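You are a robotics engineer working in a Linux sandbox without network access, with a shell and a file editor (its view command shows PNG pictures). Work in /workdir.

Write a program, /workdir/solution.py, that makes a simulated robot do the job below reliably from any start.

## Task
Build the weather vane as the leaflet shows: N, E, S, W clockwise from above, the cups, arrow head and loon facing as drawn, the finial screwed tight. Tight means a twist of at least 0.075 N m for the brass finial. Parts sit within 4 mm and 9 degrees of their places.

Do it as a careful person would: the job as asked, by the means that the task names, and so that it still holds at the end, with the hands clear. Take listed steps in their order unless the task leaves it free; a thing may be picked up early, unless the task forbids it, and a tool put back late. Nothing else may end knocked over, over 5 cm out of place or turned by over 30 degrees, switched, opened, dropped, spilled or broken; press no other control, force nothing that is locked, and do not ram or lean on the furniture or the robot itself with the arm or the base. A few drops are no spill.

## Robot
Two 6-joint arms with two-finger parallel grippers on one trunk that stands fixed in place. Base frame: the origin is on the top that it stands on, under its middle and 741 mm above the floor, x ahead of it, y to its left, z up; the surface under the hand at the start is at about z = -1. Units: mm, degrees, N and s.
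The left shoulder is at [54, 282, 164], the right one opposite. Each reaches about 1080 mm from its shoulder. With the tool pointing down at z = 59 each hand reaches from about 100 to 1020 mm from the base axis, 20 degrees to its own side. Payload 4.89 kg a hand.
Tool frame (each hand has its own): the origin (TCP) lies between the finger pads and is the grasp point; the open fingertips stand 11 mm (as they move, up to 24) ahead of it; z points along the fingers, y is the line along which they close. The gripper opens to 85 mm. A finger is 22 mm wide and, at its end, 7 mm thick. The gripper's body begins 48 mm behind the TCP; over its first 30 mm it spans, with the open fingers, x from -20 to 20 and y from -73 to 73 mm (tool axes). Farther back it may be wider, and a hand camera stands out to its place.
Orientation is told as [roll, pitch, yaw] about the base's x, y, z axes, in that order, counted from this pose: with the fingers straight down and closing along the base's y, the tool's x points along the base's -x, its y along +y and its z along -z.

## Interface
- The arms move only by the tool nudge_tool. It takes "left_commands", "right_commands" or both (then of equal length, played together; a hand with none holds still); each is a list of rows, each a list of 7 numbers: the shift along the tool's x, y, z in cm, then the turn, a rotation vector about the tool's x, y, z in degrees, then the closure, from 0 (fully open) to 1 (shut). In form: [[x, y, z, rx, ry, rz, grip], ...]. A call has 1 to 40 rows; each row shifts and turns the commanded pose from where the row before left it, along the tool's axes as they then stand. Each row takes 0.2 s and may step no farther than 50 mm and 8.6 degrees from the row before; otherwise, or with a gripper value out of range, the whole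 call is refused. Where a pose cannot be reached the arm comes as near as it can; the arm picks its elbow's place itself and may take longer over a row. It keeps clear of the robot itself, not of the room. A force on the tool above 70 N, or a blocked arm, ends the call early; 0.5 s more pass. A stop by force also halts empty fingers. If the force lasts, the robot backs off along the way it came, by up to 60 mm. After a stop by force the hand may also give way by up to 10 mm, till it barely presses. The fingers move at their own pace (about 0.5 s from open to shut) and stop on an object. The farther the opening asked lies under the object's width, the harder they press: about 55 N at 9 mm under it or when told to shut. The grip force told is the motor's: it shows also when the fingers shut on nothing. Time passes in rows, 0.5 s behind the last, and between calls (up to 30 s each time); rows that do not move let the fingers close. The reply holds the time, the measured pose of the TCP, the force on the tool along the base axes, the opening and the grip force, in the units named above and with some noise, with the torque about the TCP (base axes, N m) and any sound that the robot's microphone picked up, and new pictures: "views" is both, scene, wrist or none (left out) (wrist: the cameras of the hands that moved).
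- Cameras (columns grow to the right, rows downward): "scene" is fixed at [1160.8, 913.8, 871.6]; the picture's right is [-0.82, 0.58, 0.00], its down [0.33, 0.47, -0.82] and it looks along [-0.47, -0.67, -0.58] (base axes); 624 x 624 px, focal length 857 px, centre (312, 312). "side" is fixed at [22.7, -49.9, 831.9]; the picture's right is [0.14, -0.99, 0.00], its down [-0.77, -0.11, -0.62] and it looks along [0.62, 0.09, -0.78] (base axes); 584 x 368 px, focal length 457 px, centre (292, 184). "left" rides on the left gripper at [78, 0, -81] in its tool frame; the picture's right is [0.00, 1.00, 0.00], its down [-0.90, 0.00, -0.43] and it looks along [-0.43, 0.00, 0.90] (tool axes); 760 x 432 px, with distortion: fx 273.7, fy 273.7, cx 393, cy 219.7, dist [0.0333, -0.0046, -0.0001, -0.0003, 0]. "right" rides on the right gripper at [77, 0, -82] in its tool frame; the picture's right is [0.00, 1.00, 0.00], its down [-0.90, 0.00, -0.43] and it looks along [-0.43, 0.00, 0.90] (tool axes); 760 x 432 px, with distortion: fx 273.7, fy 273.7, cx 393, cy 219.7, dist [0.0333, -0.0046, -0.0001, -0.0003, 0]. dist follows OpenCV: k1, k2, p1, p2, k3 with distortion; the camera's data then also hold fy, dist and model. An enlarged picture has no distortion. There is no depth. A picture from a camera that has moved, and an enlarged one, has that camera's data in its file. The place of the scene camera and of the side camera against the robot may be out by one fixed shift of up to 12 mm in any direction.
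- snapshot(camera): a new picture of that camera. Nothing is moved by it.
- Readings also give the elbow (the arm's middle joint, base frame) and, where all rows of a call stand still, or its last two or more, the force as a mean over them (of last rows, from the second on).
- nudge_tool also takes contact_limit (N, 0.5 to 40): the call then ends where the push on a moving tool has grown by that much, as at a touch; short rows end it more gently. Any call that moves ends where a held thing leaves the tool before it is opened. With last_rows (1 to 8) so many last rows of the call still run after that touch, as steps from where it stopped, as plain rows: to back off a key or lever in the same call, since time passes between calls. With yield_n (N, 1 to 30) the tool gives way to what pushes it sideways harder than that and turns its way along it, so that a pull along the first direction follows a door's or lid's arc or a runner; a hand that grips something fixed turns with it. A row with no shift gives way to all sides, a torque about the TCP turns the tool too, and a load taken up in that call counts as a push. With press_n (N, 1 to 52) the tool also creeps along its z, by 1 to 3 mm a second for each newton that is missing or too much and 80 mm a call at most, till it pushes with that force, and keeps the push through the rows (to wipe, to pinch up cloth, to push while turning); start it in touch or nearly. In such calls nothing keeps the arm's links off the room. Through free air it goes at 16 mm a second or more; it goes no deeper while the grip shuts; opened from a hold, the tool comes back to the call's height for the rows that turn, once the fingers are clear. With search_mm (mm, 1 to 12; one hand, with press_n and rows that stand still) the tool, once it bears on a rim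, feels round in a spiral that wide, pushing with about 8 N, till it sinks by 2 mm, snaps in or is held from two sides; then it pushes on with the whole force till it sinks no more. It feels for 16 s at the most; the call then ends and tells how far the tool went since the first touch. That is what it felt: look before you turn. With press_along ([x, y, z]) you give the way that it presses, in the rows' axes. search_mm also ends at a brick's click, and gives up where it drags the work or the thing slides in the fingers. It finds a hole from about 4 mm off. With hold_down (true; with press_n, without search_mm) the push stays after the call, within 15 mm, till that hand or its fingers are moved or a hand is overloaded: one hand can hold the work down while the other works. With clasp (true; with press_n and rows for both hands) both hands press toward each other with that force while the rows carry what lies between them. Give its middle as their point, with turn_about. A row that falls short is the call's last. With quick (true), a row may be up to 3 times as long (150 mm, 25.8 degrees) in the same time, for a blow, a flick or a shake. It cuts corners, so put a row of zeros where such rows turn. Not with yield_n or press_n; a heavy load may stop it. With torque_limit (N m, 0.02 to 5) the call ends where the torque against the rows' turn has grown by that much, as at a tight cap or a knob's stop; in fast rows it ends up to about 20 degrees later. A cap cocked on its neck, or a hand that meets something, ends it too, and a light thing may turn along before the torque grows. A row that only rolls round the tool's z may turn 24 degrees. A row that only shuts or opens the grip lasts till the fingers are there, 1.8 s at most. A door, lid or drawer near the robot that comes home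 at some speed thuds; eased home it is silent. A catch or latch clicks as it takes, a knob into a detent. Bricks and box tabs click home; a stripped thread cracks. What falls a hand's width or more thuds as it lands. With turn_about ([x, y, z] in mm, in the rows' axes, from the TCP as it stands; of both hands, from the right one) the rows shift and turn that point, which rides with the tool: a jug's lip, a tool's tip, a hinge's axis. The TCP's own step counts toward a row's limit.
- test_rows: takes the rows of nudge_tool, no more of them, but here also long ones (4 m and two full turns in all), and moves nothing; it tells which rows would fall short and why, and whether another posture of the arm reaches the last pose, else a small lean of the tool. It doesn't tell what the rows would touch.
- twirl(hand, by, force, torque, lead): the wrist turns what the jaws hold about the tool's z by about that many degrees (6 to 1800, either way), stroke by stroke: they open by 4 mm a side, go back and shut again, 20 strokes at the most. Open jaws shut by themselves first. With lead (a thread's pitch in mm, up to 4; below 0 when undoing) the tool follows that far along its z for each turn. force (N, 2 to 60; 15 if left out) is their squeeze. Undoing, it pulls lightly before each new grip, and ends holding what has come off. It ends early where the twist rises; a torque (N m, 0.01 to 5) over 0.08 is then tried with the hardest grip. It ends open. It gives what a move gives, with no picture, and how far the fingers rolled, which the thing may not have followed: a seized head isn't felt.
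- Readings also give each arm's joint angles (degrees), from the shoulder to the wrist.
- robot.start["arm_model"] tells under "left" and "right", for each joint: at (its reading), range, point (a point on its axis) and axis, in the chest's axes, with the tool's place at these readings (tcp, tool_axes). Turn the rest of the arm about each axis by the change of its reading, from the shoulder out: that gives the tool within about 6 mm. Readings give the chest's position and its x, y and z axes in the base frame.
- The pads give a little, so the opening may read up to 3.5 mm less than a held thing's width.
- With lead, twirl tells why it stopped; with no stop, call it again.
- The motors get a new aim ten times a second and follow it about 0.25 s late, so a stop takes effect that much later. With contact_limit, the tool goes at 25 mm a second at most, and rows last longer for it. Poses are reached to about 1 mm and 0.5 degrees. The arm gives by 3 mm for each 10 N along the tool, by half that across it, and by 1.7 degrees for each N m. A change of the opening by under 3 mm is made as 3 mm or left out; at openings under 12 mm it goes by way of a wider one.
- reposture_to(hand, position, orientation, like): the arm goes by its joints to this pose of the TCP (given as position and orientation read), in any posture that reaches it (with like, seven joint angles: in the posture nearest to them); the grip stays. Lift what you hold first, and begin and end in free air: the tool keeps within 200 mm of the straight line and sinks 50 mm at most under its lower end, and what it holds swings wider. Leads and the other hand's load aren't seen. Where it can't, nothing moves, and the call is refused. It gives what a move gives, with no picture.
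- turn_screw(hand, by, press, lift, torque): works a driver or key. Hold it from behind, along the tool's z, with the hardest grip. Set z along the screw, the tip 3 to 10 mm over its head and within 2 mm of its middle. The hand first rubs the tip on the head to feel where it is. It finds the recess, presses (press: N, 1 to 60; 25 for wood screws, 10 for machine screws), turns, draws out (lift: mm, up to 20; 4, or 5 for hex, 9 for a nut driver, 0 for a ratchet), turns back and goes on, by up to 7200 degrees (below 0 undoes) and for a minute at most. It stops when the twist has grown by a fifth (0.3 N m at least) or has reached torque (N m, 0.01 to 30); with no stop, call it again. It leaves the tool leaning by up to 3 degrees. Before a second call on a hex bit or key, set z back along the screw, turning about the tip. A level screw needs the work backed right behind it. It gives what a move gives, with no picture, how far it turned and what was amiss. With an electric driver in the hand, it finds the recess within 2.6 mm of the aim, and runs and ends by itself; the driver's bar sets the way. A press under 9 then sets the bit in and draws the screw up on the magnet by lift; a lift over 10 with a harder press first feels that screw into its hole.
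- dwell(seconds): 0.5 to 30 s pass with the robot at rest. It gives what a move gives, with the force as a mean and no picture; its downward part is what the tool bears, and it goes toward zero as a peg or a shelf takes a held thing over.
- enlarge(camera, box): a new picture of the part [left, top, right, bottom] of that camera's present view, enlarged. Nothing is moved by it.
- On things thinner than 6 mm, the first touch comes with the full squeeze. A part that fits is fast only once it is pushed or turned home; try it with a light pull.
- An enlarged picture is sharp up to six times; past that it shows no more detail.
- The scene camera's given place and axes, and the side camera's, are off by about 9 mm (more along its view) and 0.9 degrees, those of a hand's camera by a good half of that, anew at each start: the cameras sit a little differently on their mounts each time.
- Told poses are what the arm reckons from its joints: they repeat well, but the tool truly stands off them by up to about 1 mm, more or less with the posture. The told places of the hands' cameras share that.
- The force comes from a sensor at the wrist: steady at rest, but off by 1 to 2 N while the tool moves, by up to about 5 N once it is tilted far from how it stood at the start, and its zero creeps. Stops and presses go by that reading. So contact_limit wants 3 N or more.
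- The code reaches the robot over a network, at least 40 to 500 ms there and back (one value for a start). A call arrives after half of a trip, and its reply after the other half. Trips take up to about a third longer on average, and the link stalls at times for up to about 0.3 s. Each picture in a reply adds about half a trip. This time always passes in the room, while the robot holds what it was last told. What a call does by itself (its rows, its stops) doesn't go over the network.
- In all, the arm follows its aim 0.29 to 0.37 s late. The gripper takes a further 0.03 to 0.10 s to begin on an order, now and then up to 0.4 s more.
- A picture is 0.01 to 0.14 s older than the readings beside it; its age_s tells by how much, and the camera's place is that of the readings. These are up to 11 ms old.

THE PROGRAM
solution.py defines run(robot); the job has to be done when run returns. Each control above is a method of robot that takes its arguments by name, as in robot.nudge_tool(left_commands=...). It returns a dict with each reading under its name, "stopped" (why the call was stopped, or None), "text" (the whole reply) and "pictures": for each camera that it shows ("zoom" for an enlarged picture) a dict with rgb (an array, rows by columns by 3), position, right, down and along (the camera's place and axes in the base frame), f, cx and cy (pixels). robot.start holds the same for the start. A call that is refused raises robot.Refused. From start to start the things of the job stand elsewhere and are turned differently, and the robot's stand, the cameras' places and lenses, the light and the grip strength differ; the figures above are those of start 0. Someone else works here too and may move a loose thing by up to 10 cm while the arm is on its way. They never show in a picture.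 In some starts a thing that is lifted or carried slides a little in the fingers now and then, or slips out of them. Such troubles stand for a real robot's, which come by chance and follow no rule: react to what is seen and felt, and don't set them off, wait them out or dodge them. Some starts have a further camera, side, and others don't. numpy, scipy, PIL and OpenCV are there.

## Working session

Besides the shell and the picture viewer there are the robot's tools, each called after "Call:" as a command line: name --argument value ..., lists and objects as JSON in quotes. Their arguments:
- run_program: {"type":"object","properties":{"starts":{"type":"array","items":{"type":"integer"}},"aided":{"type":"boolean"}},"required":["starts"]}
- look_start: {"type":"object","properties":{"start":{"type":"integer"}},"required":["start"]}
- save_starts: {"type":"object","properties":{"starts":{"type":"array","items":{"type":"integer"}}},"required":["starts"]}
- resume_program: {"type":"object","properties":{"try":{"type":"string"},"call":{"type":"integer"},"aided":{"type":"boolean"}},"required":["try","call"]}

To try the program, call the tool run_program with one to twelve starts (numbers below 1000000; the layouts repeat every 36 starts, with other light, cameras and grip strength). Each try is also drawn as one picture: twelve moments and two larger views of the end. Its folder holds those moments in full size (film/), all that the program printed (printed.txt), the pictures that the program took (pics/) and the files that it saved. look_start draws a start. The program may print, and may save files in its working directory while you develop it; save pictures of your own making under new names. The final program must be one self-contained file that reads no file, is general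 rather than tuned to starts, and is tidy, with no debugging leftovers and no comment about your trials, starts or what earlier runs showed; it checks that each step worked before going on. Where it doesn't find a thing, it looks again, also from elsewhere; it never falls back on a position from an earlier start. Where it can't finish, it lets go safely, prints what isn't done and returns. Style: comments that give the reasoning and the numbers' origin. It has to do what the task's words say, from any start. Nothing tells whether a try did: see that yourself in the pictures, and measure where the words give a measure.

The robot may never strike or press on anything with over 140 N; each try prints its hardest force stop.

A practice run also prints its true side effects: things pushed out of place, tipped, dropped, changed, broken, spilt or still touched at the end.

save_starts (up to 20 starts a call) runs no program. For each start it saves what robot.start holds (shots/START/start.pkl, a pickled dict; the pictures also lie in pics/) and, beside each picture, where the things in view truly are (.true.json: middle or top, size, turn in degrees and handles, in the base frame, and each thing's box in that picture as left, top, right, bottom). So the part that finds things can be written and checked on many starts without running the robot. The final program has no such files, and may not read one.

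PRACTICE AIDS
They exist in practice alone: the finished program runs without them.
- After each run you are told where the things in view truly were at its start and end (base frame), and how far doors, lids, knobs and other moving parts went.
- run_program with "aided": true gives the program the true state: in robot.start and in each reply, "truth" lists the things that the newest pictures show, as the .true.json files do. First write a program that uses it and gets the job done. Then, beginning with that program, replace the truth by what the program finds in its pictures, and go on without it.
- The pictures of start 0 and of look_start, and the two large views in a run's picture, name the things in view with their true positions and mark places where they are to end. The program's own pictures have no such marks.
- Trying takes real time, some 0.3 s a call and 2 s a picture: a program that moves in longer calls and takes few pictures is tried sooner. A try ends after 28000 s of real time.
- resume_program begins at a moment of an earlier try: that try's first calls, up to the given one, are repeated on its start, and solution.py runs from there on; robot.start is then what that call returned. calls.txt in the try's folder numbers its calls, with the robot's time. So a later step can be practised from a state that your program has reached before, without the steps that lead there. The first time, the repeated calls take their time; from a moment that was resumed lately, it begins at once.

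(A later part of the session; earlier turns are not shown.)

```bash
cd /workdir && cat src/c_vision.py src/d_arm.py
```

```text
# ------------------------------------------------------------------------------------------------
# Seeing: a shape's edges are fitted to the edges in enlarged pictures
# ------------------------------------------------------------------------------------------------

def camera_pose(picture):
    """The told pose of a picture's camera: its axes are right, down and along."""
    axes = np.column_stack([picture["right"], picture["down"], picture["along"]])
    matrix = pose(picture["position"])
    matrix[:3, :3] = Rotation.from_matrix(axes).as_matrix()
    return matrix


class View:
    """An enlarged picture (these have no distortion) and the pose of its camera."""

    def __init__(self, picture, mounting_error=np.eye(4)):
        self.rgb = np.asarray(picture["rgb"])
        self.told = camera_pose(picture)
        self.camera = self.told @ mounting_error
        self.focal = float(picture["f"])
        self.centre = np.array([picture["cx"], picture["cy"]], float) - 0.5
        self.size = np.array(self.rgb.shape[1::-1])
        self._edges = {}

    def pixels(self, points, camera=None):
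        local = carry(inverse(self.camera if camera is None else camera), points)
        return self.centre + self.focal * local[..., :2] / np.maximum(local[..., 2:], 1.0)

    def on_level(self, pixels, z):
        """Where the rays through these pixels meet the level z."""
        flat = (np.asarray(pixels, float) - self.centre) / self.focal
        rays = np.concatenate([flat, np.ones_like(flat[..., :1])], -1) @ self.camera[:3, :3].T
        return self.camera[:3, 3] + rays * (z - self.camera[2, 3]) / rays[..., 2:]

    def px_per_mm(self, point):
        return self.focal / max(carry(inverse(self.camera), point)[2], 1.0)

    def edges(self, blur):
        """Colour gradient as strength * (cos, sin) of twice its angle, so that its sign drops out."""
        if blur not in self._edges:
            # The root lifts the faint edges between the faces of black parts.
            image = cv2.GaussianBlur(np.sqrt(self.rgb.astype(np.float32) * 255 + 1000), (0, 0), blur)
            gx, gy = (cv2.Sobel(image, -1, *order, scale=blur / 8) for order in ((1, 0), (0, 1)))
            xx, yy, xy = (gx * gx).sum(2), (gy * gy).sum(2), (gx * gy).sum(2)
            self._edges[blur] = np.dstack([xx - yy, 2 * xy]) / np.sqrt(xx + yy + 1e-3)[..., None]
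        return self._edges[blur]


class Outline:
    """The edge points of a placed shape that a view shows, with their pixels and edge normals.

    `screens` are the (shape, pose) pairs of other things that may stand in front of it.
    """

    def __init__(self, view, shape, place, screens=(), camera=None, most=500, framed=True):
        camera = view.camera if camera is None else camera
        eye = carry(inverse(place), camera[:3, 3])
        front1 = ((eye - shape.points) * shape.n1).sum(1) > 0
        front2 = ((eye - shape.points) * shape.n2).sum(1) > 0
        index = np.flatnonzero((front1 != front2) | (shape.sharp & front1))
        index = index[::1 + len(index) // most]
        index = index[~shape.hides(shape.points[index], eye)]
        whole = max(len(index), 1)
        world = carry(place, shape.points[index])
        pixels = view.pixels(world, camera)
        shown = ((pixels > 3) & (pixels < view.size - 4)).all(1) | (not framed)
        for screen, where in screens:
            local = inverse(where)
            shown[shown] = ~screen.hides(carry(local, world[shown]), carry(local, camera[:3, 3]))
        index, world, self.pixels = index[shown], world[shown], pixels[shown]
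        run = view.pixels(world + shape.tangents[index] @ place[:3, :3].T, camera) - self.pixels
        stretch = np.linalg.norm(run, axis=1) + 1e-9
        self.points = shape.points[index]
        self.normals = run[:, ::-1] * (1, -1) / stretch[:, None]
        self.doubled = np.column_stack([self.normals[:, 0] ** 2 - self.normals[:, 1] ** 2,
                                        2 * self.normals[:, 0] * self.normals[:, 1]])
        # An edge between two visible faces may have no contrast, so it counts half.
        self.weights = shape.lengths[index] * stretch * np.where(front1[index] == front2[index], 0.5, 1)
        self.weights /= self.weights.mean() if len(index) else 1
        self.shown = len(index) / whole

    def profiles(self, view, offsets, blur):
        """Edge strength across each point, at these pixel offsets along its normal."""
        if not len(self.pixels):
            return np.zeros((0, len(offsets)))
        at = (self.pixels[:, None] + offsets[:, None] * self.normals[:, None]).astype(np.float32)
        sampled = cv2.remap(view.edges(blur), at[..., 0], at[..., 1], cv2.INTER_LINEAR)
        return np.maximum((sampled * self.doubled[:, None]).sum(2), 0)


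EDGE = 4.0  # strength that counts as half an edge: grain and wood give under 2, outlines 10 to 40


def adjust(sights, start, spread, reaches):
    """Fit numbers on which poses depend, so that the shapes' edges fall on those in the pictures.

    A sight is (view, shape, screens, poses), where poses(numbers) gives the shape's pose and the
    camera's. `spread` tells how far each number may be from its start, and `reaches` how far
    (mm) edges are sought in each round.
    """
    start, spread = np.asarray(start, float), np.asarray(spread, float)
    numbers = start.copy()
    for reach in reaches:
        found = []
        for view, shape, screens, poses in sights:
            place, camera = poses(numbers)
            outline = Outline(view, shape, place, screens, camera)
            zoom = view.px_per_mm(carry(place, shape.middle))
            span = int(np.clip(2 * reach * zoom, 4, 90))
            profile = outline.profiles(view, np.arange(-span, span + 1.0), 2 if span > 16 else 1)
            before, mid, after = profile[:, :-2], profile[:, 1:-1], profile[:, 2:]
            peak = (mid >= before) & (mid > after)
            offset = np.arange(1 - span, span) + np.where(
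                peak, (after - before) / (2 * (2 * mid - before - after) + 1e-6), 0)
            strength = peak * mid ** 2 / (mid ** 2 + EDGE ** 2) * np.minimum(mid / 25, 1) ** 0.3
            found.append((view, poses, outline, offset, strength, zoom))
        for width in (reach, reach * 0.7, reach * 0.5):
            normal, pull = np.diag(1 / spread ** 2), (start - numbers) / spread ** 2
            for view, poses, outline, offset, strength, zoom in found:
                def across(trial):
                    place, camera = poses(trial)
                    moved = view.pixels(carry(place, outline.points), camera) - outline.pixels
                    return (moved * outline.normals).sum(1)

                now = across(numbers)
                slopes = np.column_stack([(across(numbers + 0.01 * way) - now) / 0.01
                                          for way in np.diag(spread)]) / spread
                sigma = max(width * zoom, 1.0)
                liking = strength * np.exp(-0.5 * ((offset - now[:, None]) / sigma) ** 2)
                best = np.arange(len(now)), liking.argmax(1)
                # Neighbouring points share their errors, hence the generous 2 px of noise each.
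                weight = outline.weights * liking[best] / (4 + sigma ** 2)
                normal += slopes.T @ (slopes * weight[:, None])
                pull += slopes.T @ (weight * (offset[best] - now))
            numbers += np.linalg.solve(normal, pull)
    return numbers


def agreement(view, shape, place, screens=()):
    """The share (0 to 1) of a placed shape's visible edges that the picture shows too."""
    outline = Outline(view, shape, place, screens)
    if outline.shown < 0.15:
        return 0.0
    slack = max(0.45 * view.px_per_mm(carry(place, shape.middle)), 1.0)
    strength = outline.profiles(view, np.linspace(-slack, slack, 7), 1).max(1)
    return float(np.average(strength ** 2 / (strength ** 2 + EDGE ** 2), weights=outline.weights))


def narrowing(first, last=0.3):
    """Reaches that shrink from round to round."""
    return [reach for reach in (15, 12, 10, 8, 6, 4, 3, 2, 1, 0.5, 0.3) if last <= reach <= first]


def refine(sights, shape, place, spread, reaches=narrowing(2), frame=None):
    """The best pose near `place`, and its agreement. Here a sight is (view, screens).

    `spread` holds three shifts and three turns in `frame` (else: the base's axes at the place).
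    """
    frame = pose(place[:3, 3]) if frame is None else frame
    local = inverse(frame) @ place

    def moved(numbers):
        return frame @ pose(numbers[:3], numbers[3:]) @ local

    place = moved(adjust([(view, shape, screens, lambda numbers, view=view: (moved(numbers), view.camera))
                          for view, screens in sights], np.zeros(6), np.maximum(spread, 1e-3), reaches))
    return place, np.mean([agreement(view, shape, place, screens) for view, screens in sights])


def best_fit(sights, shape, places, spread, reaches=narrowing(2), frame=None):
    return max((refine(sights, shape, place, spread, reaches, frame) for place in places),
               key=lambda fit: fit[1], default=(None, 0.0))


def candidates(view, shape, rests, spots, known=(), tolerance=2.5, most=3):
    """The poses that fit best of all (rest pose, shifted to one of the spots), best first.

    The picture's edges are sorted into eight directions and widened by the tolerance (mm), so
    that a coarse grid of spots and turns is enough. What belongs to the `known` (shape, pose)
    pairs, or lies outside the picture, counts as a poor match.
    """
    middles = view.pixels(spots + carry(rests[0], shape.middle))
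    spots = spots[((middles > 0) & (middles < view.size)).all(1)]
    if not len(spots):
        return []
    edges = view.edges(1)
    strength = np.linalg.norm(edges, axis=2) + 1e-6
    disc = cv2.getStructuringElement(
        cv2.MORPH_ELLIPSE, (2 * int(tolerance * view.px_per_mm(spots.mean(0)) + 0.5) + 1,) * 2)
    taken = np.zeros(strength.shape, np.uint8)
    for other, where in known:
        for solid in other.solids:
            corners = np.clip(view.pixels(carry(where, solid)), -1e4, 1e4).astype(np.int32)
            cv2.fillConvexPoly(taken, cv2.convexHull(corners), 1)
    taken = cv2.dilate(taken, disc) > 0
    maps = np.full((8, view.size[1] + 2, view.size[0] + 2), 0.3, np.float32)
    for k, way in enumerate(circle(1, 0, 8)[:, :2].astype(np.float32)):
        match = np.maximum(edges @ way / strength, 0) ** 2 * strength ** 2 / (strength ** 2 + 4 * EDGE ** 2)
        match[taken] = 0
        maps[k, 1:-1, 1:-1] = np.maximum(0.7 * cv2.dilate(match, disc) + 0.3 * match, 0.3 * taken)
    to_camera = inverse(view.camera)
    # Within a cell of 150 mm a shape shows much the same edges.
    cell = np.unique(spots[:, :2] // 150, axis=0, return_inverse=True)[1].ravel()
    scores, turns = np.zeros(len(spots)), np.zeros(len(spots), int)
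    for inside in (np.flatnonzero(cell == k) for k in range(cell.max() + 1)):
        centre = spots[inside].mean(0)
        shifts = ((spots[inside] - centre) @ to_camera[:3, :3].T).astype(np.float32)
        for turn, rest in enumerate(rests):
            outline = Outline(view, shape, shifted(rest, centre), most=120, framed=False)
            local = carry(to_camera @ shifted(rest, centre), outline.points).astype(np.float32)
            x, y, z = (local[:, k] + shifts[:, k, None] for k in range(3))
            column, row = (np.clip(view.focal * a / z + view.centre[k] + 1.5, 0, view.size[k] + 1).astype(int)
                           for k, a in enumerate((x, y)))
            way = np.round(np.arctan2(*outline.doubled.T[::-1]) * 4 / np.pi).astype(int) % 8
            score = maps[way, row, column] @ outline.weights / len(way)
            better = score > scores[inside]
            scores[inside[better]], turns[inside[better]] = score[better], turn
    found = []
    for _ in range(most):
        best = scores.argmax()
        found.append((scores[best], shifted(rests[turns[best]], spots[best])))
        scores[np.linalg.norm(spots - spots[best], axis=1) < 15] = 0
    return found


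def turns_of(shape, rest, fold, tolerance=2.5):
    """A rest pose turned about the vertical, in steps that move no point by over twice the tolerance."""
    fold = fold if abs(rest[2, 2]) > 0.99 else 1
    if fold == 0:
        return [rest]
    radius = np.linalg.norm(carry(rest, shape.corners)[:, :2], axis=1).max()
    count = int(np.ceil(np.pi * radius / tolerance / fold))
    return [spin(360 * k / fold / count) @ rest for k in range(count)]


# ------------------------------------------------------------------------------------------------
# The arms
# ------------------------------------------------------------------------------------------------

STRAIGHT_DOWN = np.diag([-1.0, 1.0, -1.0, 1.0])  # the tool's axes at the orientation [0, 0, 0]
FULL_GAP = 85.0


class Mishap(Exception):
    """A step didn't go as planned."""


def tool_axes(yaw, tilt=0):
    """The tool pointing down, then tilted so that the camera's side goes up, then turned."""
    return spin(yaw) @ pose(turn=(0, tilt, 0)) @ STRAIGHT_DOWN


def between(a, b, share):
    turn = pose(turn=share * turn_of(inverse(a) @ b))
    return shifted(a @ turn, share * (b - a)[:3, 3])


def distance(a, b):
    """From one pose to another: (mm, degrees)."""
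    return np.linalg.norm((b - a)[:3, 3]), np.linalg.norm(turn_of(inverse(a) @ b))


def fingertip(gap):
    """How far the tips stand ahead of the TCP: the pads swing on links of 57 mm (11 to 24 mm)."""
    return np.sqrt(57.15 ** 2 - (gap / 2 - 5.2) ** 2) - 32.8


@lru_cache(None)
def fingers_shape(gap):
    """Pads, links and palm in the tool's frame, as measured in the other hand's pictures."""
    half, tip = gap / 2, fingertip(gap)
    links = [(half + 2, tip - 33), (half + 14, tip - 33), (half + 28, tip - 45), (half / 2 + 52, -62),
             (half / 4 + 61, -88), (8, -76)]
    finger = [box(22, (half, half + 7), (tip - 37.5, tip)),
              box(16, (half + 7, half + 13.5), (tip - 42, tip - 5)),
              np.array([(x, y, z) for x in (-20, 20) for y, z in links])]
    return Shape([*finger, *(solid * (1, -1, 1) for solid in finger), box(40, 46, (-78, -48))], step=20)


@lru_cache(None)
def body_shape():
    """The palm, the motor's housing, the plug's box and the camera on its bracket."""
    return Shape([box(40, 46, (-78, -48)), box(44, 86, (-90, -78)),
                  turned((30, -80), (39, -98), (44, -190), sides=12), box((-57, -30), 32, (-120, -81)),
                  plate([(87, -81), (97, -104), (74, -116), (38, -130), (38, -112), (64, -91)], 27)], step=20)


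@lru_cache(None)
def hand_shape(gap):
    return Shape(fingers_shape(gap).solids + body_shape().solids[1:], step=20)


class Chain:
    """The arm's kinematics, from the model that the robot tells."""

    def __init__(self, model, chest):
        self.joints = np.flatnonzero(np.linalg.norm(model["axis"], axis=1))
        self.at, self.range, self.axes, self.points = (
            np.array(model[key], float)[self.joints] for key in ("at", "range", "axis", "point"))
        self.points += chest
        self.allowed = self.range + (4, -4)
        self.allowed[1, 0] = -45  # leaning back farther, the elbow nears the other arm and the room behind
        self.tool = pose(np.add(model["tcp"], chest))
        self.tool[:3, :3] = Rotation.from_matrix(np.transpose(model["tool_axes"])).as_matrix()

    def forward(self, angles):
        """The tool's pose, and a point and the direction of each joint's axis."""
        moved, points, axes = np.eye(4), [], []
        for point, axis, angle in zip(self.points, self.axes, angles - self.at):
            points.append(carry(moved, point))
            axes.append(moved[:3, :3] @ axis)
            moved = moved @ pose(point, axis * angle) @ pose(-point)
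        return moved @ self.tool, np.array(points), np.array(axes)

    def solve(self, target):
        """Joint angles for a pose, elbow up as at the start; None if it is out of reach."""
        angles = self.at.copy()
        for _ in range(30):
            now, points, axes = self.forward(angles)
            # The last joint only rolls the tool, so the other five place it first.
            miss = np.r_[(target - now)[:3, 3], 250 * np.cross(now[:3, 2], target[:3, 2])]
            if np.linalg.norm(miss) < 0.5:
                angles[5] = wrap(angles[5] + yaw_of(inverse(now) @ target) * np.sign(axes[5] @ now[:3, 2]))
                inside = (angles > self.allowed[:, 0]) & (angles < self.allowed[:, 1])
                return angles if inside.all() else None
            swing = axes - np.outer(axes @ now[:3, 2], now[:3, 2])
            slopes = np.hstack([np.cross(axes, now[:3, 3] - points), 250 * swing])[:5].T
            step = np.degrees(np.linalg.lstsq(slopes, miss, rcond=None)[0])
            angles[:5] += step * min(1, 25 / np.abs(step).max())
        return None

    def limbs(self, angles, count=None):
        """Balls that fill the arm, as rows of (x, y, z, radius): its first links from the base, or all."""
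        tool, (base, shoulder, elbow, wrist, knuckle, _), _ = self.forward(angles)
        aside = unit((shoulder - base) * (1, 1, 0))  # the upper arm stands off to this side
        links = [(base - 50 * UP, base, 62), (base, shoulder + 20 * aside, 62), (shoulder, elbow + 131 * aside, 52),
                 (elbow, elbow + 131 * aside, 62), (elbow, wrist, 45), (wrist, knuckle, 60),
                 (knuckle, carry(tool, (0, 0, -242)), 60), (*carry(tool, [(0, 0, -242), (0, 0, -150)]), 48)]
        return np.vstack([np.linspace((*a, radius), (*b, radius), 2 + int(np.linalg.norm(b - a) / 30))
                          for a, b, radius in links[:count]])


@dataclass
class Load:
    part: Part
    held: np.ndarray  # its pose in the tool's frame
    pinch: np.ndarray  # where the pads touch it, in the tool's frame
    tries: int = 0


class Arm:
    """One arm with its gripper and camera."""

    def __init__(self, robot, side):
        self.robot, self.side = robot, side
        self.chain = Chain(robot.start["arm_model"][side], robot.start["chest position"])
        self.lens = robot.start["pictures"][side]
        self.read(robot.start)
        self.mount = inverse(self.tool) @ camera_pose(self.lens)
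        self.mounting_error = np.eye(4)
        self.opening = FULL_GAP
        self.load = None

    def read(self, reply):
        self.tool = pose(reply[f"{self.side}_position"])
        self.tool[:3, :3] = Rotation.from_euler("xyz", reply[f"{self.side}_orientation"], True).as_matrix()
        self.tool = self.tool @ STRAIGHT_DOWN
        self.gap = reply[f"{self.side}_finger_gap"]
        self.force = np.array(reply[f"{self.side}_ft_force"])
        self.twist = reply[f"{self.side}_torque"][2]
        self.angles = np.array(reply[f"{self.side}_joint angles"])[self.chain.joints]
        return reply

    def commands(self, steps):
        """The rows for steps, each of which is a pose in the tool's frame as it then stands."""
        return {f"{self.side}_commands": [[*map(float, np.r_[step[:3, 3] / 10, turn_of(step)]),
                                           1 - self.opening / FULL_GAP] for step in steps]}

    def send(self, steps, **options):
        """Play the steps, and tell why the robot stopped, if it did."""
        for first in range(0, len(steps), 40):
            reply = self.read(self.robot.nudge_tool(**self.commands(steps[first:first + 40]), **options))
            if reply["stopped"]:
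                log("   stop:", "touch" if "as much as was asked" in reply["stopped"] else reply["stopped"][:70])  # dev
                return reply["stopped"]
        return None

    def steps(self, path, speed):
        """Straight from pose to pose, at up to `speed` mm/s and 40 degrees/s."""
        poses = [self.tool]
        for goal in path:
            start = poses[-1]
            mm, degrees = distance(start, goal)
            count = max(int(np.ceil(max(mm / (0.2 * speed), degrees / 8))), 1)
            # Fast legs begin and end with a half step, so that the arm doesn't cut the corners.
            shares = (np.arange(count) + 0.5) / count if speed > 50 and count > 1 else np.arange(1, count) / count
            poses += [between(start, goal, share) for share in shares] + [goal]
        return [inverse(a) @ b for a, b in zip(poses, poses[1:])]

    def reaches(self, path):
        """Ask the robot, which knows its own body best. It takes 40 rows, so steps are joined."""
        steps = self.steps(path, 240)
        size = len(steps) // 40 + 1
        joined = [reduce(np.matmul, steps[first:first + size]) for first in range(0, len(steps), size)]
        return "fall short" not in self.robot.test_rows(**self.commands(joined))["text"]

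    def follow(self, path, speed=200, **options):
        return self.send(self.steps(path, speed), **options)

    def go(self, *path, speed=200, **options):
        stopped = self.follow(path, speed, **options)
        if stopped:
            raise Mishap(f"the {self.side} arm was stopped: {stopped}")
        if distance(self.tool, path[-1])[0] > 8:
            raise Mishap(f"the {self.side} arm fell short")

    def settle(self, goal):
        """Steps add up in the arm's aim, so repeating the remaining miss overcomes joint friction."""
        for _ in range(4):
            mm, degrees = distance(self.tool, goal)
            if mm < 0.4 and degrees < 0.35:
                return
            self.go(between(self.tool, goal, 0.8))

    def open_to(self, opening):
        self.opening = float(np.clip(opening, 0, FULL_GAP))
        self.send([np.eye(4)])

    def feels_something(self):
        """Empty fingers reach the opening asked."""
        return self.gap > self.opening + 2

    def mean_twist(self):
        """Four readings bring the sensor's noise down to under 0.01 N m."""
        twists = []
        for _ in range(4):
            self.read(self.robot.dwell(seconds=0.5))
            twists.append(self.twist)
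        return np.mean(twists)

    def look(self, points, margin=8):
        """An enlarged view that holds these points, and `margin` mm round them."""
        local = carry(inverse(self.tool @ self.mount @ self.mounting_error), points)
        flat = local[:, :2] / np.maximum(local[:, 2:], 20)
        square_radius = np.minimum((flat ** 2).sum(1, keepdims=True), 3)
        flat *= 1 + self.lens["dist"][0] * square_radius + self.lens["dist"][1] * square_radius ** 2
        pixels = flat * self.lens["f"] + (self.lens["cx"], self.lens["cy"])
        size = np.array(self.lens["rgb"].shape[1::-1])
        extent = np.ptp(pixels, axis=0) + 2 * margin * self.lens["f"] / max(local[:, 2].min(), 60)
        extent = size * np.clip((extent / size).max(), 1 / 6, 1)  # sharp up to six times
        corner = np.clip((pixels.min(0) + pixels.max(0) - extent) / 2, 0, size - extent)
        reply = self.robot.enlarge(camera=self.side, box=[int(v) for v in (*corner, *(corner + extent))])
        return View(reply["pictures"]["zoom"], self.mounting_error)

    def viewpoint(self, point, yaw, lean, away, tilt=0):
        """The tool pose whose camera is `away` mm from the point, `lean` degrees off its vertical."""
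        axes = tool_axes(yaw, tilt)
        eye = point + carry(spin(yaw) @ pose(turn=(0, -lean, 0)), (0, 0, away))
        return shifted(axes, eye - carry(axes, self.mount[:3, 3]))
```

```bash
cd /workdir && cat src/e_world.py
```

```text
# ------------------------------------------------------------------------------------------------
# Keeping clear
# ------------------------------------------------------------------------------------------------

class Room:
    """What one arm has to keep clear of: the things, the board and the other arm."""

    def __init__(self, arm, other, things, level):
        self.arm, self.level = arm, level
        self.cloud = np.vstack([np.empty((0, 3))] + [carry(thing.place, thing.shape.skin) for thing in things])
        self.tree = cKDTree(self.cloud)
        self.other = np.vstack([other.chain.limbs(other.angles), (*carry(other.tool, (20, 0, -60)), 90)])

    def round_shape(self, shape, place):
        """The gap (up to 20 mm) between a placed shape and its surroundings."""
        near = self.tree.query_ball_point(carry(place, shape.middle), shape.radius + 20)
        local = carry(inverse(place), self.cloud[near])
        local = local[((local > shape.corners.min(0) - 20) & (local < shape.corners.max(0) + 20)).all(1)]
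        return min(-shape.depth(local).max(initial=-20), carry(place, shape.corners)[:, 2].min() - self.level)

    def round_arm(self, tool):
        """The gap (up to 40 mm) round the arm's links; far below zero where the arm doesn't reach."""
        angles = self.arm.chain.solve(tool)
        if angles is None:
            return -100.0
        limbs = self.arm.chain.limbs(angles)
        centres, radii = limbs[:, :3], limbs[:, 3]
        to_things = self.tree.query(centres, distance_upper_bound=105)[0]
        # The robot holds its own parts some way apart, and would fall short there.
        to_other = (cdist(centres, self.other[:, :3]) - self.other[:, 3] - 30).min(1)
        own = self.arm.chain.limbs(angles, 5)
        to_itself = (-hand_shape(round(self.arm.gap)).depth(carry(inverse(tool), own[:, :3])) - own[:, 3]).min()
        return min(40, 3 * (to_itself - 15),
                   (np.min([to_things, to_other, centres[:, 2] - self.level], axis=0) - radii).min())

    def clearance(self, tool):
        """The least gap round arm, hand and load."""
        load = self.arm.load
        gaps = [self.round_arm(tool), self.round_shape(hand_shape(round(self.arm.gap)), tool)]
        return min(gaps + ([self.round_shape(load.part.shape, tool @ load.held)] if load else []))

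    def turning_points(self, a, b):
        """The poses from a to b such that the wrist rolls the way that its joint allows."""
        ends = [self.arm.chain.solve(tool) for tool in (a, b)]
        if any(angles is None for angles in ends) or np.abs(ends[1] - ends[0]).max() < 100:
            return [b]
        path = [self.arm.chain.forward(ends[0] + share * (ends[1] - ends[0]))[0] for share in (1 / 3, 2 / 3)]
        for tool, share in zip(path, (1 / 3, 2 / 3)):
            tool[:3, 3] = (a + share * (b - a))[:3, 3]
        return path + [b]

    def is_clear(self, path, margin):
        """Whether a path keeps the margin; near an end that has less, a little less than that end has."""
        ends = [(tool, self.clearance(tool) - 1.5) for tool in (path[0], path[-1])]
        for a, b in zip(path, path[1:]):
            mm, degrees = distance(a, b)
            for share in np.linspace(0, 1, 2 + int(mm / 12 + degrees / 4))[1:]:
                tool = between(a, b, share)
                needed = min(margin, *(has + 0.05 * distance(tool, end)[0] for end, has in ends))
                if self.clearance(tool) < needed:
                    return False
        return True

    def route(self, goal):
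        """The lowest clear way to the goal, or None."""
        start = self.arm.tool

        def over(tool, share, height):
            tool = tool.copy()
            tool[:3, 3] = *(start + share * (goal - start))[:2, 3], height
            return tool

        def ways():
            yield self.turning_points(start, goal)
            lowest = max(start[2, 3], goal[2, 3])
            for height in np.arange(lowest, max(lowest, 400) + 60, 25):
                for out, on in ((None, 0.7), (0.3, None), (0, None), (None, 1), (0, 1)):
                    a = start if out is None else over(start, out, height)
                    b = goal if on is None else over(goal, on, height)
                    yield [a] * (out is not None) + self.turning_points(a, b) + [goal] * (on is not None)

        return next((path for margin in (14, 7) for path in ways()
                     if self.is_clear([start] + path, margin) and self.arm.reaches(path)), None)


# ------------------------------------------------------------------------------------------------
# Choosing a grasp
# ------------------------------------------------------------------------------------------------

PLAY = 6.0  # the pads open by this much on each side of a part
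RISE = 55.0  # the hand comes straight down on a part from this high: no part stands higher
STEEPEST = 60  # tilted further, the gripper's body would lie on the board
# Where a pinch may lie on the pad, as (mm from the pad's lower side, mm from its tip)
PAD_SPOTS = [(11, 13), (11, 9), (11, 6.5), (7, 6.5), (11, 4.5), (7, 4.5), (4, 4.5), (11, 3), (4, 3), (3, 2.5), (2, 2)]


@dataclass
class Plan:
    arm: Arm
    grasp: np.ndarray  # the tool's pose in the part's frame
    pinch: np.ndarray  # where the pads touch it, in the tool's frame
    width: float
    pick: np.ndarray  # the part's pose now and where it goes, out of the equally good ones
    put: np.ndarray


def tilt_of(tool):
    return angle_between(tool[:3, 2], -UP)


def grasps(part, target):
    """All the ways to pinch a part, as (its pose, tool pose in its frame, pinch, width), the soundest first."""
    place, found = part.place, []
    if not part.fold:  # a round part is thought of as turned so that its y is level
        place = place @ spin(np.degrees(np.arctan2(place[2, 1], place[2, 0])))
    for flip, (rank, (centre, way, width)), sign, angle in product(
            part.flips, enumerate(part.pinches), (1, -1), range(0, 360, 5)):
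        axes = np.eye(4)
        axes[:3, :3] = np.column_stack([np.cross(UP, sign * way), sign * way, -UP])
        axes = axes @ pose(turn=(0, angle, 0))
        pick, put = place @ flip @ axes, target @ axes
        if max(tilt_of(pick), tilt_of(put)) > STEEPEST + 0.5:
            continue
        # An upright hand is best; a tilted one should have its camera on top, out of harm's way.
        cost = 0.6 * rank + (tilt_of(pick) + tilt_of(put)) / 60 + 0.6 * (pick[2, 0] < -0.1) + (put[2, 0] < -0.1)
        for side, bite in PAD_SPOTS:
            pinch = np.array([(side - 11) * np.sign(pick[2, 0]), 0, fingertip(width) - bite])
            found.append((cost + 8 / side + 8 / bite, place @ flip, pose(centre) @ axes @ pose(-pinch), pinch, width))
    return [grasp[1:] for grasp in sorted(found, key=lambda grasp: grasp[0])]


def least(gaps, needed):
    """The least of the gaps, or the first that is too small."""
    found = np.inf
    for gap in gaps:
        found = min(found, gap)
        if found < needed:
            break
    return found


def roomiest(room, places, grasp, width, rise):
    """Of these poses of a part, the one where the hand comes down best; None if it can't at any."""
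    options = []
    for place in places:
        tool = place @ grasp
        above = [shifted(tool, (0, 0, z)) for z in np.linspace(0, rise, 2 + int(rise / 20))]
        # The body needs more room than the pads: it is measured less well and it swings wider.
        body = least((room.round_shape(body_shape(), tool) for tool in above), 6)
        if body < 6 or room.round_shape(fingers_shape(round(width)), tool) < 1:
            continue
        fingers = least((room.round_shape(fingers_shape(round(width + 2 * PLAY)), tool) for tool in above), 1)
        if fingers < 1:
            continue
        links = least((room.round_arm(above[k]) for k in (0, -1, len(above) // 2)), 0)
        if links < 0:
            continue
        angles, limits = room.arm.chain.solve(tool), room.arm.chain.range
        strain = (((angles - limits.mean(1)) / np.ptp(limits, axis=1)) ** 2).sum()
        wrist = room.arm.chain.forward(angles)[1][3:, 2].min()
        options.append((min(fingers, 6) / 3 + body / 7 + min(links, 20) / 20 + min(wrist, 250) / 100 - 4 * strain,
                        place))
    return max(options, key=lambda option: option[0], default=(0, None))[1]


def choose_grasp(room, part, targets, rise):
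    """The soundest grasp that the arm can make where the part is and at one of the targets, or None.

    The targets differ only by turns about the vertical.
    """
    for place, grasp, pinch, width in grasps(part, targets[0]):
        itself = carry(inverse(grasp), part.shape.skin)
        lowest = carry(place @ grasp, hand_shape(round(width)).corners)[:, 2].min()
        if lowest < room.level + 1 or hand_shape(round(width + 2.5)).depth(itself).max() > -0.4:
            continue
        picks = [pick for pick in part.lookalikes(place) if tilt_of(pick @ grasp) < tilt_of(place @ grasp) + 5]
        pick = roomiest(room, picks, grasp, width, RISE + 15)
        put = None if pick is None else roomiest(room, targets, grasp, width, rise)
        if put is not None:
            return Plan(room.arm, grasp, pinch, width, pick, put)
    return None
```

```bash
cd /workdir && cat src/f_job.py
```

```text
# ------------------------------------------------------------------------------------------------
# Finding things
# ------------------------------------------------------------------------------------------------

SURE = 0.65  # a right pose has three quarters of its edges or more in the picture, a wrong one about half
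BOARD = 5.0  # the board's thickness
# How far a pose may be off, as three shifts (mm) and three turns (degrees)
ON_LEVEL = (3, 3, 0.1, 0.02, 0.02, 6)
ANY_WAY = (3, 3, 3, 6, 6, 6)
ON_MAST = (0.7, 0.7, 0.7, 3, 3, 6)  # arms have play: they turn, and tip towards their heavier side
IN_SEAT = (2, 2, 0.3, 2, 2, 5)
ALL_ROUND = (0, 40, -40, 80, -80, 120, -120, 160, -160)


def grid(frame, x, y, step):
    """Points in a frame's level plane; x and y are (from, to)."""
    return carry(frame, [(a, b, 0) for a in np.arange(*x, step) for b in np.arange(*y, step)])


def round_about(point, reach, step):
    return grid(pose(point), (-reach, reach + 1), (-reach, reach + 1), step)


def placed(things):
    return [(thing.shape, thing.place) for thing in things]


class Bench:
    """The two arms, and what they know of the table."""

    def __init__(self, robot):
        self.robot = robot
        self.arms = self.right, self.left = Arm(robot, "right"), Arm(robot, "left")
        self.worker = self.right  # the arm that the leaflet has made room for
        # Till the foot is measured: a middling size of the kit, and a board ahead on the robot's level.
        self.scale, self.board = 0.96, pose((500, 0, BOARD)) @ spin(90)
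        self.foot = Thing("foot", Shape(foot_solids(), scale=self.scale, step=2), fold=4)
        self.leaflet = Thing("leaflet", Shape(leaflet_solids(), scale=self.scale, step=6))
        self.leaflet_home = None
        self.parts = []

    def things(self, without=()):
        stands = [part.stand for part in self.parts if part.stand]
        return [thing for thing in (self.foot, self.leaflet, *self.parts, *stands)
                if thing.place is not None and thing not in without]

    def other(self, arm):
        return self.left if arm is self.right else self.right

    def room(self, arm, without=(), level=np.inf):
        return Room(arm, self.other(arm), self.things(without), min(level, self.board[2, 3]))

    # Moving about. One arm works at a time, while the other is parked.

    def parking(self, arm):
        """High up and drawn in, with the shoulder swung back from the leaflet."""
        return shifted(tool_axes(0), (140, 235 if arm is self.left else -235, 700))

    def park(self, arm):
        if distance(arm.tool, self.parking(arm))[0] > 10:
            self.drive(arm, self.room(arm).route(self.parking(arm)))

    def drive(self, arm, path):
        if path is None:
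            raise Mishap(f"the {arm.side} arm has no clear way")
        arm.go(*path, speed=150 if arm.load else 240)

    def travel(self, arm, goal):
        self.park(self.other(arm))
        path = self.room(arm).route(goal)
        if path is None:
            self.park(arm)
            path = self.room(arm).route(goal)
        self.drive(arm, path)

    def travel_to_any(self, arms, goals):
        """Bring the first arm that can to the first of its goals(arm) with room. Tells which, or None."""
        for arm in arms:
            self.park(self.other(arm))
            room = self.room(arm)
            for goal in goals(arm):
                path = room.clearance(goal) >= 12 and room.route(goal)
                if path:
                    self.drive(arm, path)
                    return arm
        return None

    def nearest_first(self, point):
        """Each arm has its half of the board; the middle goes to the one that is at work."""
        if self.worker.load:
            return [self.worker]
        border = 100 if self.worker is self.right else -100
        return self.arms if carry(inverse(self.board), point)[0] < border else self.arms[::-1]

    def face(self, point, aways, leans, yaws=ALL_ROUND, suits=lambda arm, tool: True):
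        """Point a hand's camera at a point. Tells which arm's, or None. The camera leans by 25 degrees itself."""
        def goals(arm):
            tools = (arm.viewpoint(point, yaw, lean, away, 25 - lean)
                     for away, lean, yaw in product(aways, leans, yaws))
            return (tool for tool in tools if suits(arm, tool))

        return self.travel_to_any(self.nearest_first(point), goals)

    # Looking at a thing whose place is roughly known

    def screens(self, arm, thing, tool=None):
        """What may hide a thing from this arm's camera: the fingers, their load, the things near the ray."""
        tool = arm.tool if tool is None else tool
        ray = np.linspace((tool @ arm.mount)[:3, 3], thing.middle, 30)
        near = [other for other in self.things([thing])
                if cdist(ray, [other.middle]).min() < other.shape.radius + thing.shape.radius]
        load = [(arm.load.part.shape, tool @ arm.load.held)] if arm.load else []
        return [(fingers_shape(round(arm.gap)), tool), *load, *placed(near)]

    def shown(self, arm, thing, tool):
        """The share of a thing's outline that the camera would see with the tool at this pose."""
        return Outline(View(arm.lens), thing.shape, thing.place, self.screens(arm, thing, tool),
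                       tool @ arm.mount, most=150).shown

    def sight(self, arm, thing, margin=8):
        return arm.look(thing.corners, margin), self.screens(arm, thing)

    def sights(self, thing, leans=(35, 50, 20), yaws=ALL_ROUND, margin=8):
        """Go round a thing, and give a sight of it from each side from which enough of it shows."""
        away = 170 + 1.5 * thing.shape.radius
        while yaws:
            arm = self.face(thing.middle, (away, away + 90), leans, yaws,
                            lambda arm, tool: self.shown(arm, thing, tool) > (0.3 if thing is self.foot else 0.6))
            if not arm:
                return
            yield self.sight(arm, thing, margin)
            yaws = [yaw for yaw in yaws if abs(wrap(yaw - yaw_of(arm.tool @ STRAIGHT_DOWN))) > 60]

    def track(self, arm, thing, spread, reach, leeway=None):
        """See where a piece of the vane is now, with all that it carries. Tells whether it was seen.

        With a leeway (mm) it is also sought that far away and turned any way.
        """
        here = [self.sight(arm, thing)] if self.shown(arm, thing, arm.tool) > 0.25 else []
        for view, screens in islice(chain(here, self.sights(thing, margin=8 + (leeway or 0))), 4):
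            place, score = refine([(view, screens)], thing.shape, thing.place, spread, narrowing(reach))
            if score < SURE and leeway is not None:
                turns = [spin(yaw_of(thing.place) + yaw / thing.fold) for yaw in range(-180, 180, 3 * thing.fold)]
                found = candidates(view, thing.shape, turns, round_about(thing.place[:3, 3], leeway, 4), tolerance=4)
                place, score = best_fit([(view, screens)], thing.shape, [place for _, place in found], spread,
                                        narrowing(reach))
            log("  track", thing.name, score, *(() if place is None else (inverse(thing.place) @ place, view, thing.shape, place)))  # dev
            if score >= SURE:
                motion = place @ inverse(thing.place)
                for part in self.parts:
                    if part.seated and thing in (part.carrier, part.carrier.carrier):
                        part.place = motion @ part.place
                thing.place = place
                return True
        return False

    # The leaflet, the foot and the cameras

    def find_leaflet(self):
        """Look back at it from high up. It stands close before the shoulders, so it is sought first."""
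        arm, shape = self.right, self.leaflet.shape
        table = pose((0, 0, self.board[2, 3] - BOARD))
        for y, yaw in ((-100, 0), (20, 15), (-180, -15), (120, 30)):
            if not self.travel_to_any([arm], lambda _: [shifted(tool_axes(yaw, 38), (380, y, 480))]):
                continue
            view = arm.look(box((90, 380), (-420, 420), (0, 200)))
            turns = [spin(yaw) for yaw in range(60, 121, 2)]
            found = candidates(view, shape, turns, grid(table, (170, 420), (-300, 320), 6), tolerance=8, most=6)
            spread = (15, 15, 0.2, 0.1, 0.1, 3) if self.foot.place is not None else (15, 15, 5, 1, 0.7, 3)
            place, score = best_fit([(view, [(fingers_shape(round(arm.gap)), arm.tool)])], shape,
                                    [place for _, place in found], spread, (15, 10, 6, 4, 2))
            log("leaflet", score, place, view, shape)  # dev
            if score > SURE:
                self.leaflet.place = place
                return
        raise Mishap("the leaflet is not to be seen")

    def find_foot(self):
        """Look over the table from high up, where nothing on it can be in the way."""
        arm, shape = self.right, self.foot.shape
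        for x, y in ((0, 0), (-200, 0), (0, -130), (200, 0)):
            area = self.board @ pose((x, y, 0))
            if not self.travel_to_any([arm], lambda _: [arm.viewpoint(area[:3, 3], yaw, 15, 500) for yaw in ALL_ROUND]):
                continue
            view = arm.look(carry(area, box(520, 340, 0)))
            spots = grid(area, (-220, 220), (-130, 130), 4)
            for _, place in candidates(view, shape, turns_of(shape, np.eye(4), 4, 4), spots, tolerance=4):
                place, _ = refine([(view, ())], shape, place, (8, 8, 8, 0.5, 0.5, 6), narrowing(6, 2))
                close = arm.look(carry(place, shape.corners))
                # The camera isn't calibrated yet, so this fit is left free to tilt and rise.
                if refine([(close, ())], shape, place, (9, 9, 25, 1.5, 1.5, 3), narrowing(6, 0.5))[1] > SURE:
                    # Of the plate's four sides, the one towards the robot and the leaflet is north.
                    self.foot.place = pose(place[:3, 3]) @ spin(90 + wrap(yaw_of(place) - 90, 90))
                    return
        raise Mishap("the foot is not to be seen")

    def calibrate(self, arm):
        """See the bare foot from five sides: only the camera's true mounting fits all the views.

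        The first arm to do so also measures the foot's place and the kit's size.
        """
        first = arm is self.right
        middle = carry(self.foot.place, (0, 0, 100))
        shape, sights = Shape(foot_solids(), step=2), []
        for yaw, lean, tilt in ((0, 10, 0), (90, 25, 0), (120, 45, -25), (-60, 25, 0), (-90, 8, 50)):
            if not self.travel_to_any([arm], lambda _: [
                    arm.viewpoint(middle, (yaw + turn) * (1 if first else -1), lean, away, tilt)
                    for away in (330, 400) for turn in (0, 25, -25, 50, -50, 75, -75, 100, -100)]):
                continue
            view = arm.look(self.foot.corners, margin=12)

            def poses(numbers, view=view):
                place = pose(numbers[:3]) @ spin(numbers[3]) @ np.diag([*[numbers[4]] * 3, 1])
                return place, view.told @ pose(numbers[5:8], numbers[8:])

            sights.append((view, shape, [(fingers_shape(round(arm.gap)), arm.tool)], poses))
        start = [*self.foot.place[:3, 3], yaw_of(self.foot.place), self.scale, *[0] * 6]
        spread = [*((10, 10, 10, 2, 0.04) if first else (0.3, 0.3, 0.3, 0.2, 0.001)), 6, 6, 9, 0.6, 0.6, 0.6]
        numbers = adjust(sights, start, spread, (12, 10, 8, 6, 4, 3, 2, 1.5, 1, 0.7, 0.5))
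        scores = []
        for view, _, screens, poses in sights:
            place, view.camera = poses(numbers)
            scores.append(agreement(view, shape, place, screens))
        log("cal", np.round(scores, 2), numbers.round(3).tolist())  # dev
        if len(scores) < 4 or min(scores) < SURE - 0.1:
            raise Mishap(f"the {arm.side} camera's views of the foot don't agree")
        arm.mounting_error = pose(numbers[5:8], numbers[8:])
        if first:
            self.scale = numbers[4]
            self.board = self.foot.place = pose(numbers[:3]) @ spin(numbers[3])
            self.foot.shape = Shape(foot_solids(), scale=self.scale, step=2)
            self.leaflet.shape = Shape(leaflet_solids(), scale=self.scale, step=6)

    def move_leaflet(self, goal):
        """Carry it by its top edge, just off the table: dragged, it would dig its corner in."""
        arm, leaflet = self.right, self.leaflet
        grasp = LEAN @ pose((0, 1, CARD * self.scale - 4)) @ STRAIGHT_DOWN
        back, lift = pose((0, 0, -48)), pose((0, 0, 12))
        for _ in range(4):
            if distance(leaflet.place, goal)[0] < 12:
                return
            self.travel(arm, leaflet.place @ grasp @ back)
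            arm.open_to(40)
            if not arm.follow([leaflet.place @ grasp], contact_limit=5):
                arm.open_to(0)
                level = arm.tool[2, 3]
                if not arm.follow([lift @ arm.tool], speed=40):
                    arm.follow([lift @ goal @ grasp], contact_limit=8)
                log("card", arm.gap, arm.force)  # dev
                arm.follow([shifted(arm.tool, (0, 0, level - arm.tool[2, 3]))], speed=10, contact_limit=5)
                arm.open_to(40)
                leaflet.place = arm.tool @ inverse(grasp)
            arm.go(arm.tool @ back)
            arm.open_to(FULL_GAP)
            self.find_leaflet()
        if distance(leaflet.place, goal)[0] > 30:
            raise Mishap("the leaflet can't be moved")

    def make_room(self, arm):
        """Move the leaflet sideways if this arm's shoulder would brush it over its half of the board."""
        side, other = (1 if arm is self.left else -1), self.other(arm)
        spots = [(390, 110, 20), (390, -170, 20), (150, 110, 0), (0, -170, 20), (-90, -90, 100), (-90, 90, 100)]
        postures = [(arm, shifted(tool_axes(0), carry(self.board, (side * x, y, z)))) for x, y, z in spots]
        solved = [(a, a.chain.solve(tool)) for a, tool in postures + [(other, self.parking(other))]]
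        limbs = np.vstack([a.chain.limbs(angles) for a, angles in solved if angles is not None])
        skin = cKDTree(self.leaflet.shape.skin)
        places = [self.leaflet.place] + [self.leaflet_home @ pose((x, 0, 0))
                                         for x in sorted(range(-250, 251, 10), key=abs)]
        gaps = np.array([(skin.query(carry(inverse(place), limbs[:, :3]))[0] - limbs[:, 3]).min()
                         for place in places])
        if gaps[0] < min(25, gaps.max() - 10):
            log("room", arm.side, gaps[0], gaps.max())  # dev
            self.move_leaflet(places[np.argmax(gaps > min(45, gaps.max() - 3))])
        self.worker = arm

    # The parts as they are laid out

    def survey(self):
        """Look over the board in six pictures, each for 300 x 200 mm."""
        tiles = []
        for x, y in product((300, 0, -300), (-120, 80)):
            area = self.board @ pose((x, y, 0))
            arm = self.face(area[:3, 3], [480], (25, 35, 45))
            if arm:
                view = arm.look(carry(area, box(400, 260, (0, 50))))
                tiles.append((view, grid(area, (-150, 150), (-100, 100), 3)))
        dump("survey", tiles, self.board, self.scale)  # dev
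        # A part may look much like another, or like a bit of a larger one. So the clearest matches
        # are taken first, and the rest are sought again with those masked.
        for enough in (0.8, 0.55):
            known, fits = placed(self.things()), []
            for part in {part.name: part for part in self.parts if part.place is None}.values():
                turns = turns_of(part.shape, part.rests[0], part.fold)
                found = [(score, view, place) for view, spots in tiles
                         for score, place in candidates(view, part.shape, turns, spots, known, most=4)]
                for _, view, place in sorted(found, key=lambda fit: -fit[0])[:6]:
                    place, score = refine([(view, part.footing(place))], part.shape, place, ON_LEVEL, narrowing(3, 0.5))
                    if score > enough:
                        fits.append((score + part.shape.radius / 500, part.name, place))
            for score, name, place in sorted(fits, key=lambda fit: -fit[0]):
                part = next((part for part in self.parts if part.name == name and part.place is None), None)
                if part and self.is_vacant(part, place):
                    part.stands_at(place)
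                    log("found", part.name, score - part.shape.radius / 500, inverse(self.board) @ place)  # dev
        self.read_letters([part for part in self.parts if part.name in "NESW"])

    def is_vacant(self, part, place):
        """Whether, seen from above, no other thing takes up this place."""
        taken = cKDTree(np.vstack([carry(other.place, other.shape.skin)[:, :2] for other in self.things([part])]))
        return np.mean(taken.query(carry(place, part.shape.skin)[:, :2])[0] < 2) < 0.1

    def read_letters(self, letters):
        """From above the letters look alike: see each from the front, and try all of them both ways round."""
        fits = []
        for found in (part for part in letters if part.place is not None):
            yaws = [wrap(yaw_of(found.place) - 90, 180) + turn for turn in (0, 30, -30, 180, 150, -150)]
            for sight in islice(self.sights(found, (50, 40), yaws), 1):
                fits.append([best_fit([sight], part.shape, [found.place, found.place @ spin(180)], ON_LEVEL)
                             for part in letters])
                log("letter", [fit[1] for fit in fits[-1]], sight[0], letters[np.argmax([f[1] for f in fits[-1]])].shape, max(fits[-1], key=lambda f: f[1])[0])  # dev
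        for part in letters:
            part.place = None
        scores = np.array([[score for _, score in row] for row in fits]).reshape(-1, len(letters))
        for spot, which in zip(*linear_sum_assignment(-scores)):
            if scores[spot, which] > SURE:
                letters[which].stands_at(fits[spot][which][0])

    # Parts that have fallen, or been moved

    def find(self, part):
        """Look for it ever farther from where it was last seen, then once more from the other side."""
        near = (self.board if part.last_seen is None else part.last_seen)[:3, 3] * (1, 1, 0) + UP * self.board[2, 3]
        table = grid(self.board, (-440, 441), (-200, 241), 220)
        points = [near, *sorted(table, key=lambda point: np.linalg.norm(point - near))]
        for turn, point in product((0, 130), points):
            arm = self.face(point, (400, 480), (25, 40), [yaw + turn for yaw in ALL_ROUND])
            if not arm:
                continue
            view = arm.look(point + box(280, 280, (0, 40)))
            self.check_neighbours(arm, view, point)
            # It may have come to lie on the foot or against another part, so these are masked only once.
            known = [thing for thing in self.things([part.stand]) if not turn or thing.name == part.name]
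            fits = [refine([(view, part.footing(place))], part.shape, place, ANY_WAY, narrowing(3, 0.5))
                    for place in self.guesses(view, part, round_about(point, 130, 3), placed(known), 2.5, 2)]
            fits.sort(key=lambda fit: -fit[1])
            log("  seek", part.name, [fit[1] for fit in fits], *((inverse(self.board) @ fits[0][0], view, part.shape, fits[0][0]) if fits else ()))  # dev
            tried = [thing.middle for thing in self.things() if thing.name == part.name]
            for place, score in fits[:4]:
                middle = carry(place, part.shape.middle)
                if score > SURE - 0.12 and all(np.linalg.norm(middle - other) > 15 for other in tried):
                    tried.append(middle)
                    if self.confirm(part, place):
                        return
        raise Mishap(f"the {part.name} is not to be seen")

    @staticmethod
    def guesses(view, part, spots, known, tolerance, most):
        """The best matches for each way in which the part can lie."""
        return [place for rest in part.rests for _, place in candidates(
            view, part.shape, turns_of(part.shape, rest, part.fold, tolerance), spots, known, tolerance, most)]

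    def check_neighbours(self, arm, view, point):
        """What falls may knock other parts away."""
        for part in self.parts:
            if part.place is None or part.seated or np.linalg.norm(part.middle - point) > 180:
                continue
            screens = self.screens(arm, part)
            if Outline(view, part.shape, part.place, screens).shown > 0.5:
                if refine([(view, screens)], part.shape, part.place, ON_LEVEL)[1] < SURE - 0.12:
                    log("!! gone", part.name)  # dev
                    part.place = None

    def confirm(self, part, place):
        """Two close views tell whether the part is there, and just how it lies, leaning or not."""
        part.place = place
        sights = list(islice(self.sights(part, margin=20), 2))
        spots = round_about((*part.middle[:2], self.board[2, 3]), 32, 2)
        part.place = None
        places = [place] + [guess for view, _ in sights for guess in self.guesses(view, part, spots, (), 1.8, 1)]
        places += [place @ spin(180) for place in places if is_upright(place) and part.fold == 1]
        fits = [refine([(view, screens + part.footing(place)) for view, screens in sights], part.shape, place,
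                       ANY_WAY, narrowing(6)) for place in places] if len(sights) == 2 else []
        place, score = max(fits, key=lambda fit: fit[1], default=(None, 0))
        for view, _ in sights * bool(fits): log("  confirm", part.name, sorted(fit[1] for fit in fits)[::-1][:6], inverse(self.board) @ place, view, part.shape, place)  # dev
        if score > SURE + 0.05:
            part.place = part.last_seen = place
        return part.place is not None
```

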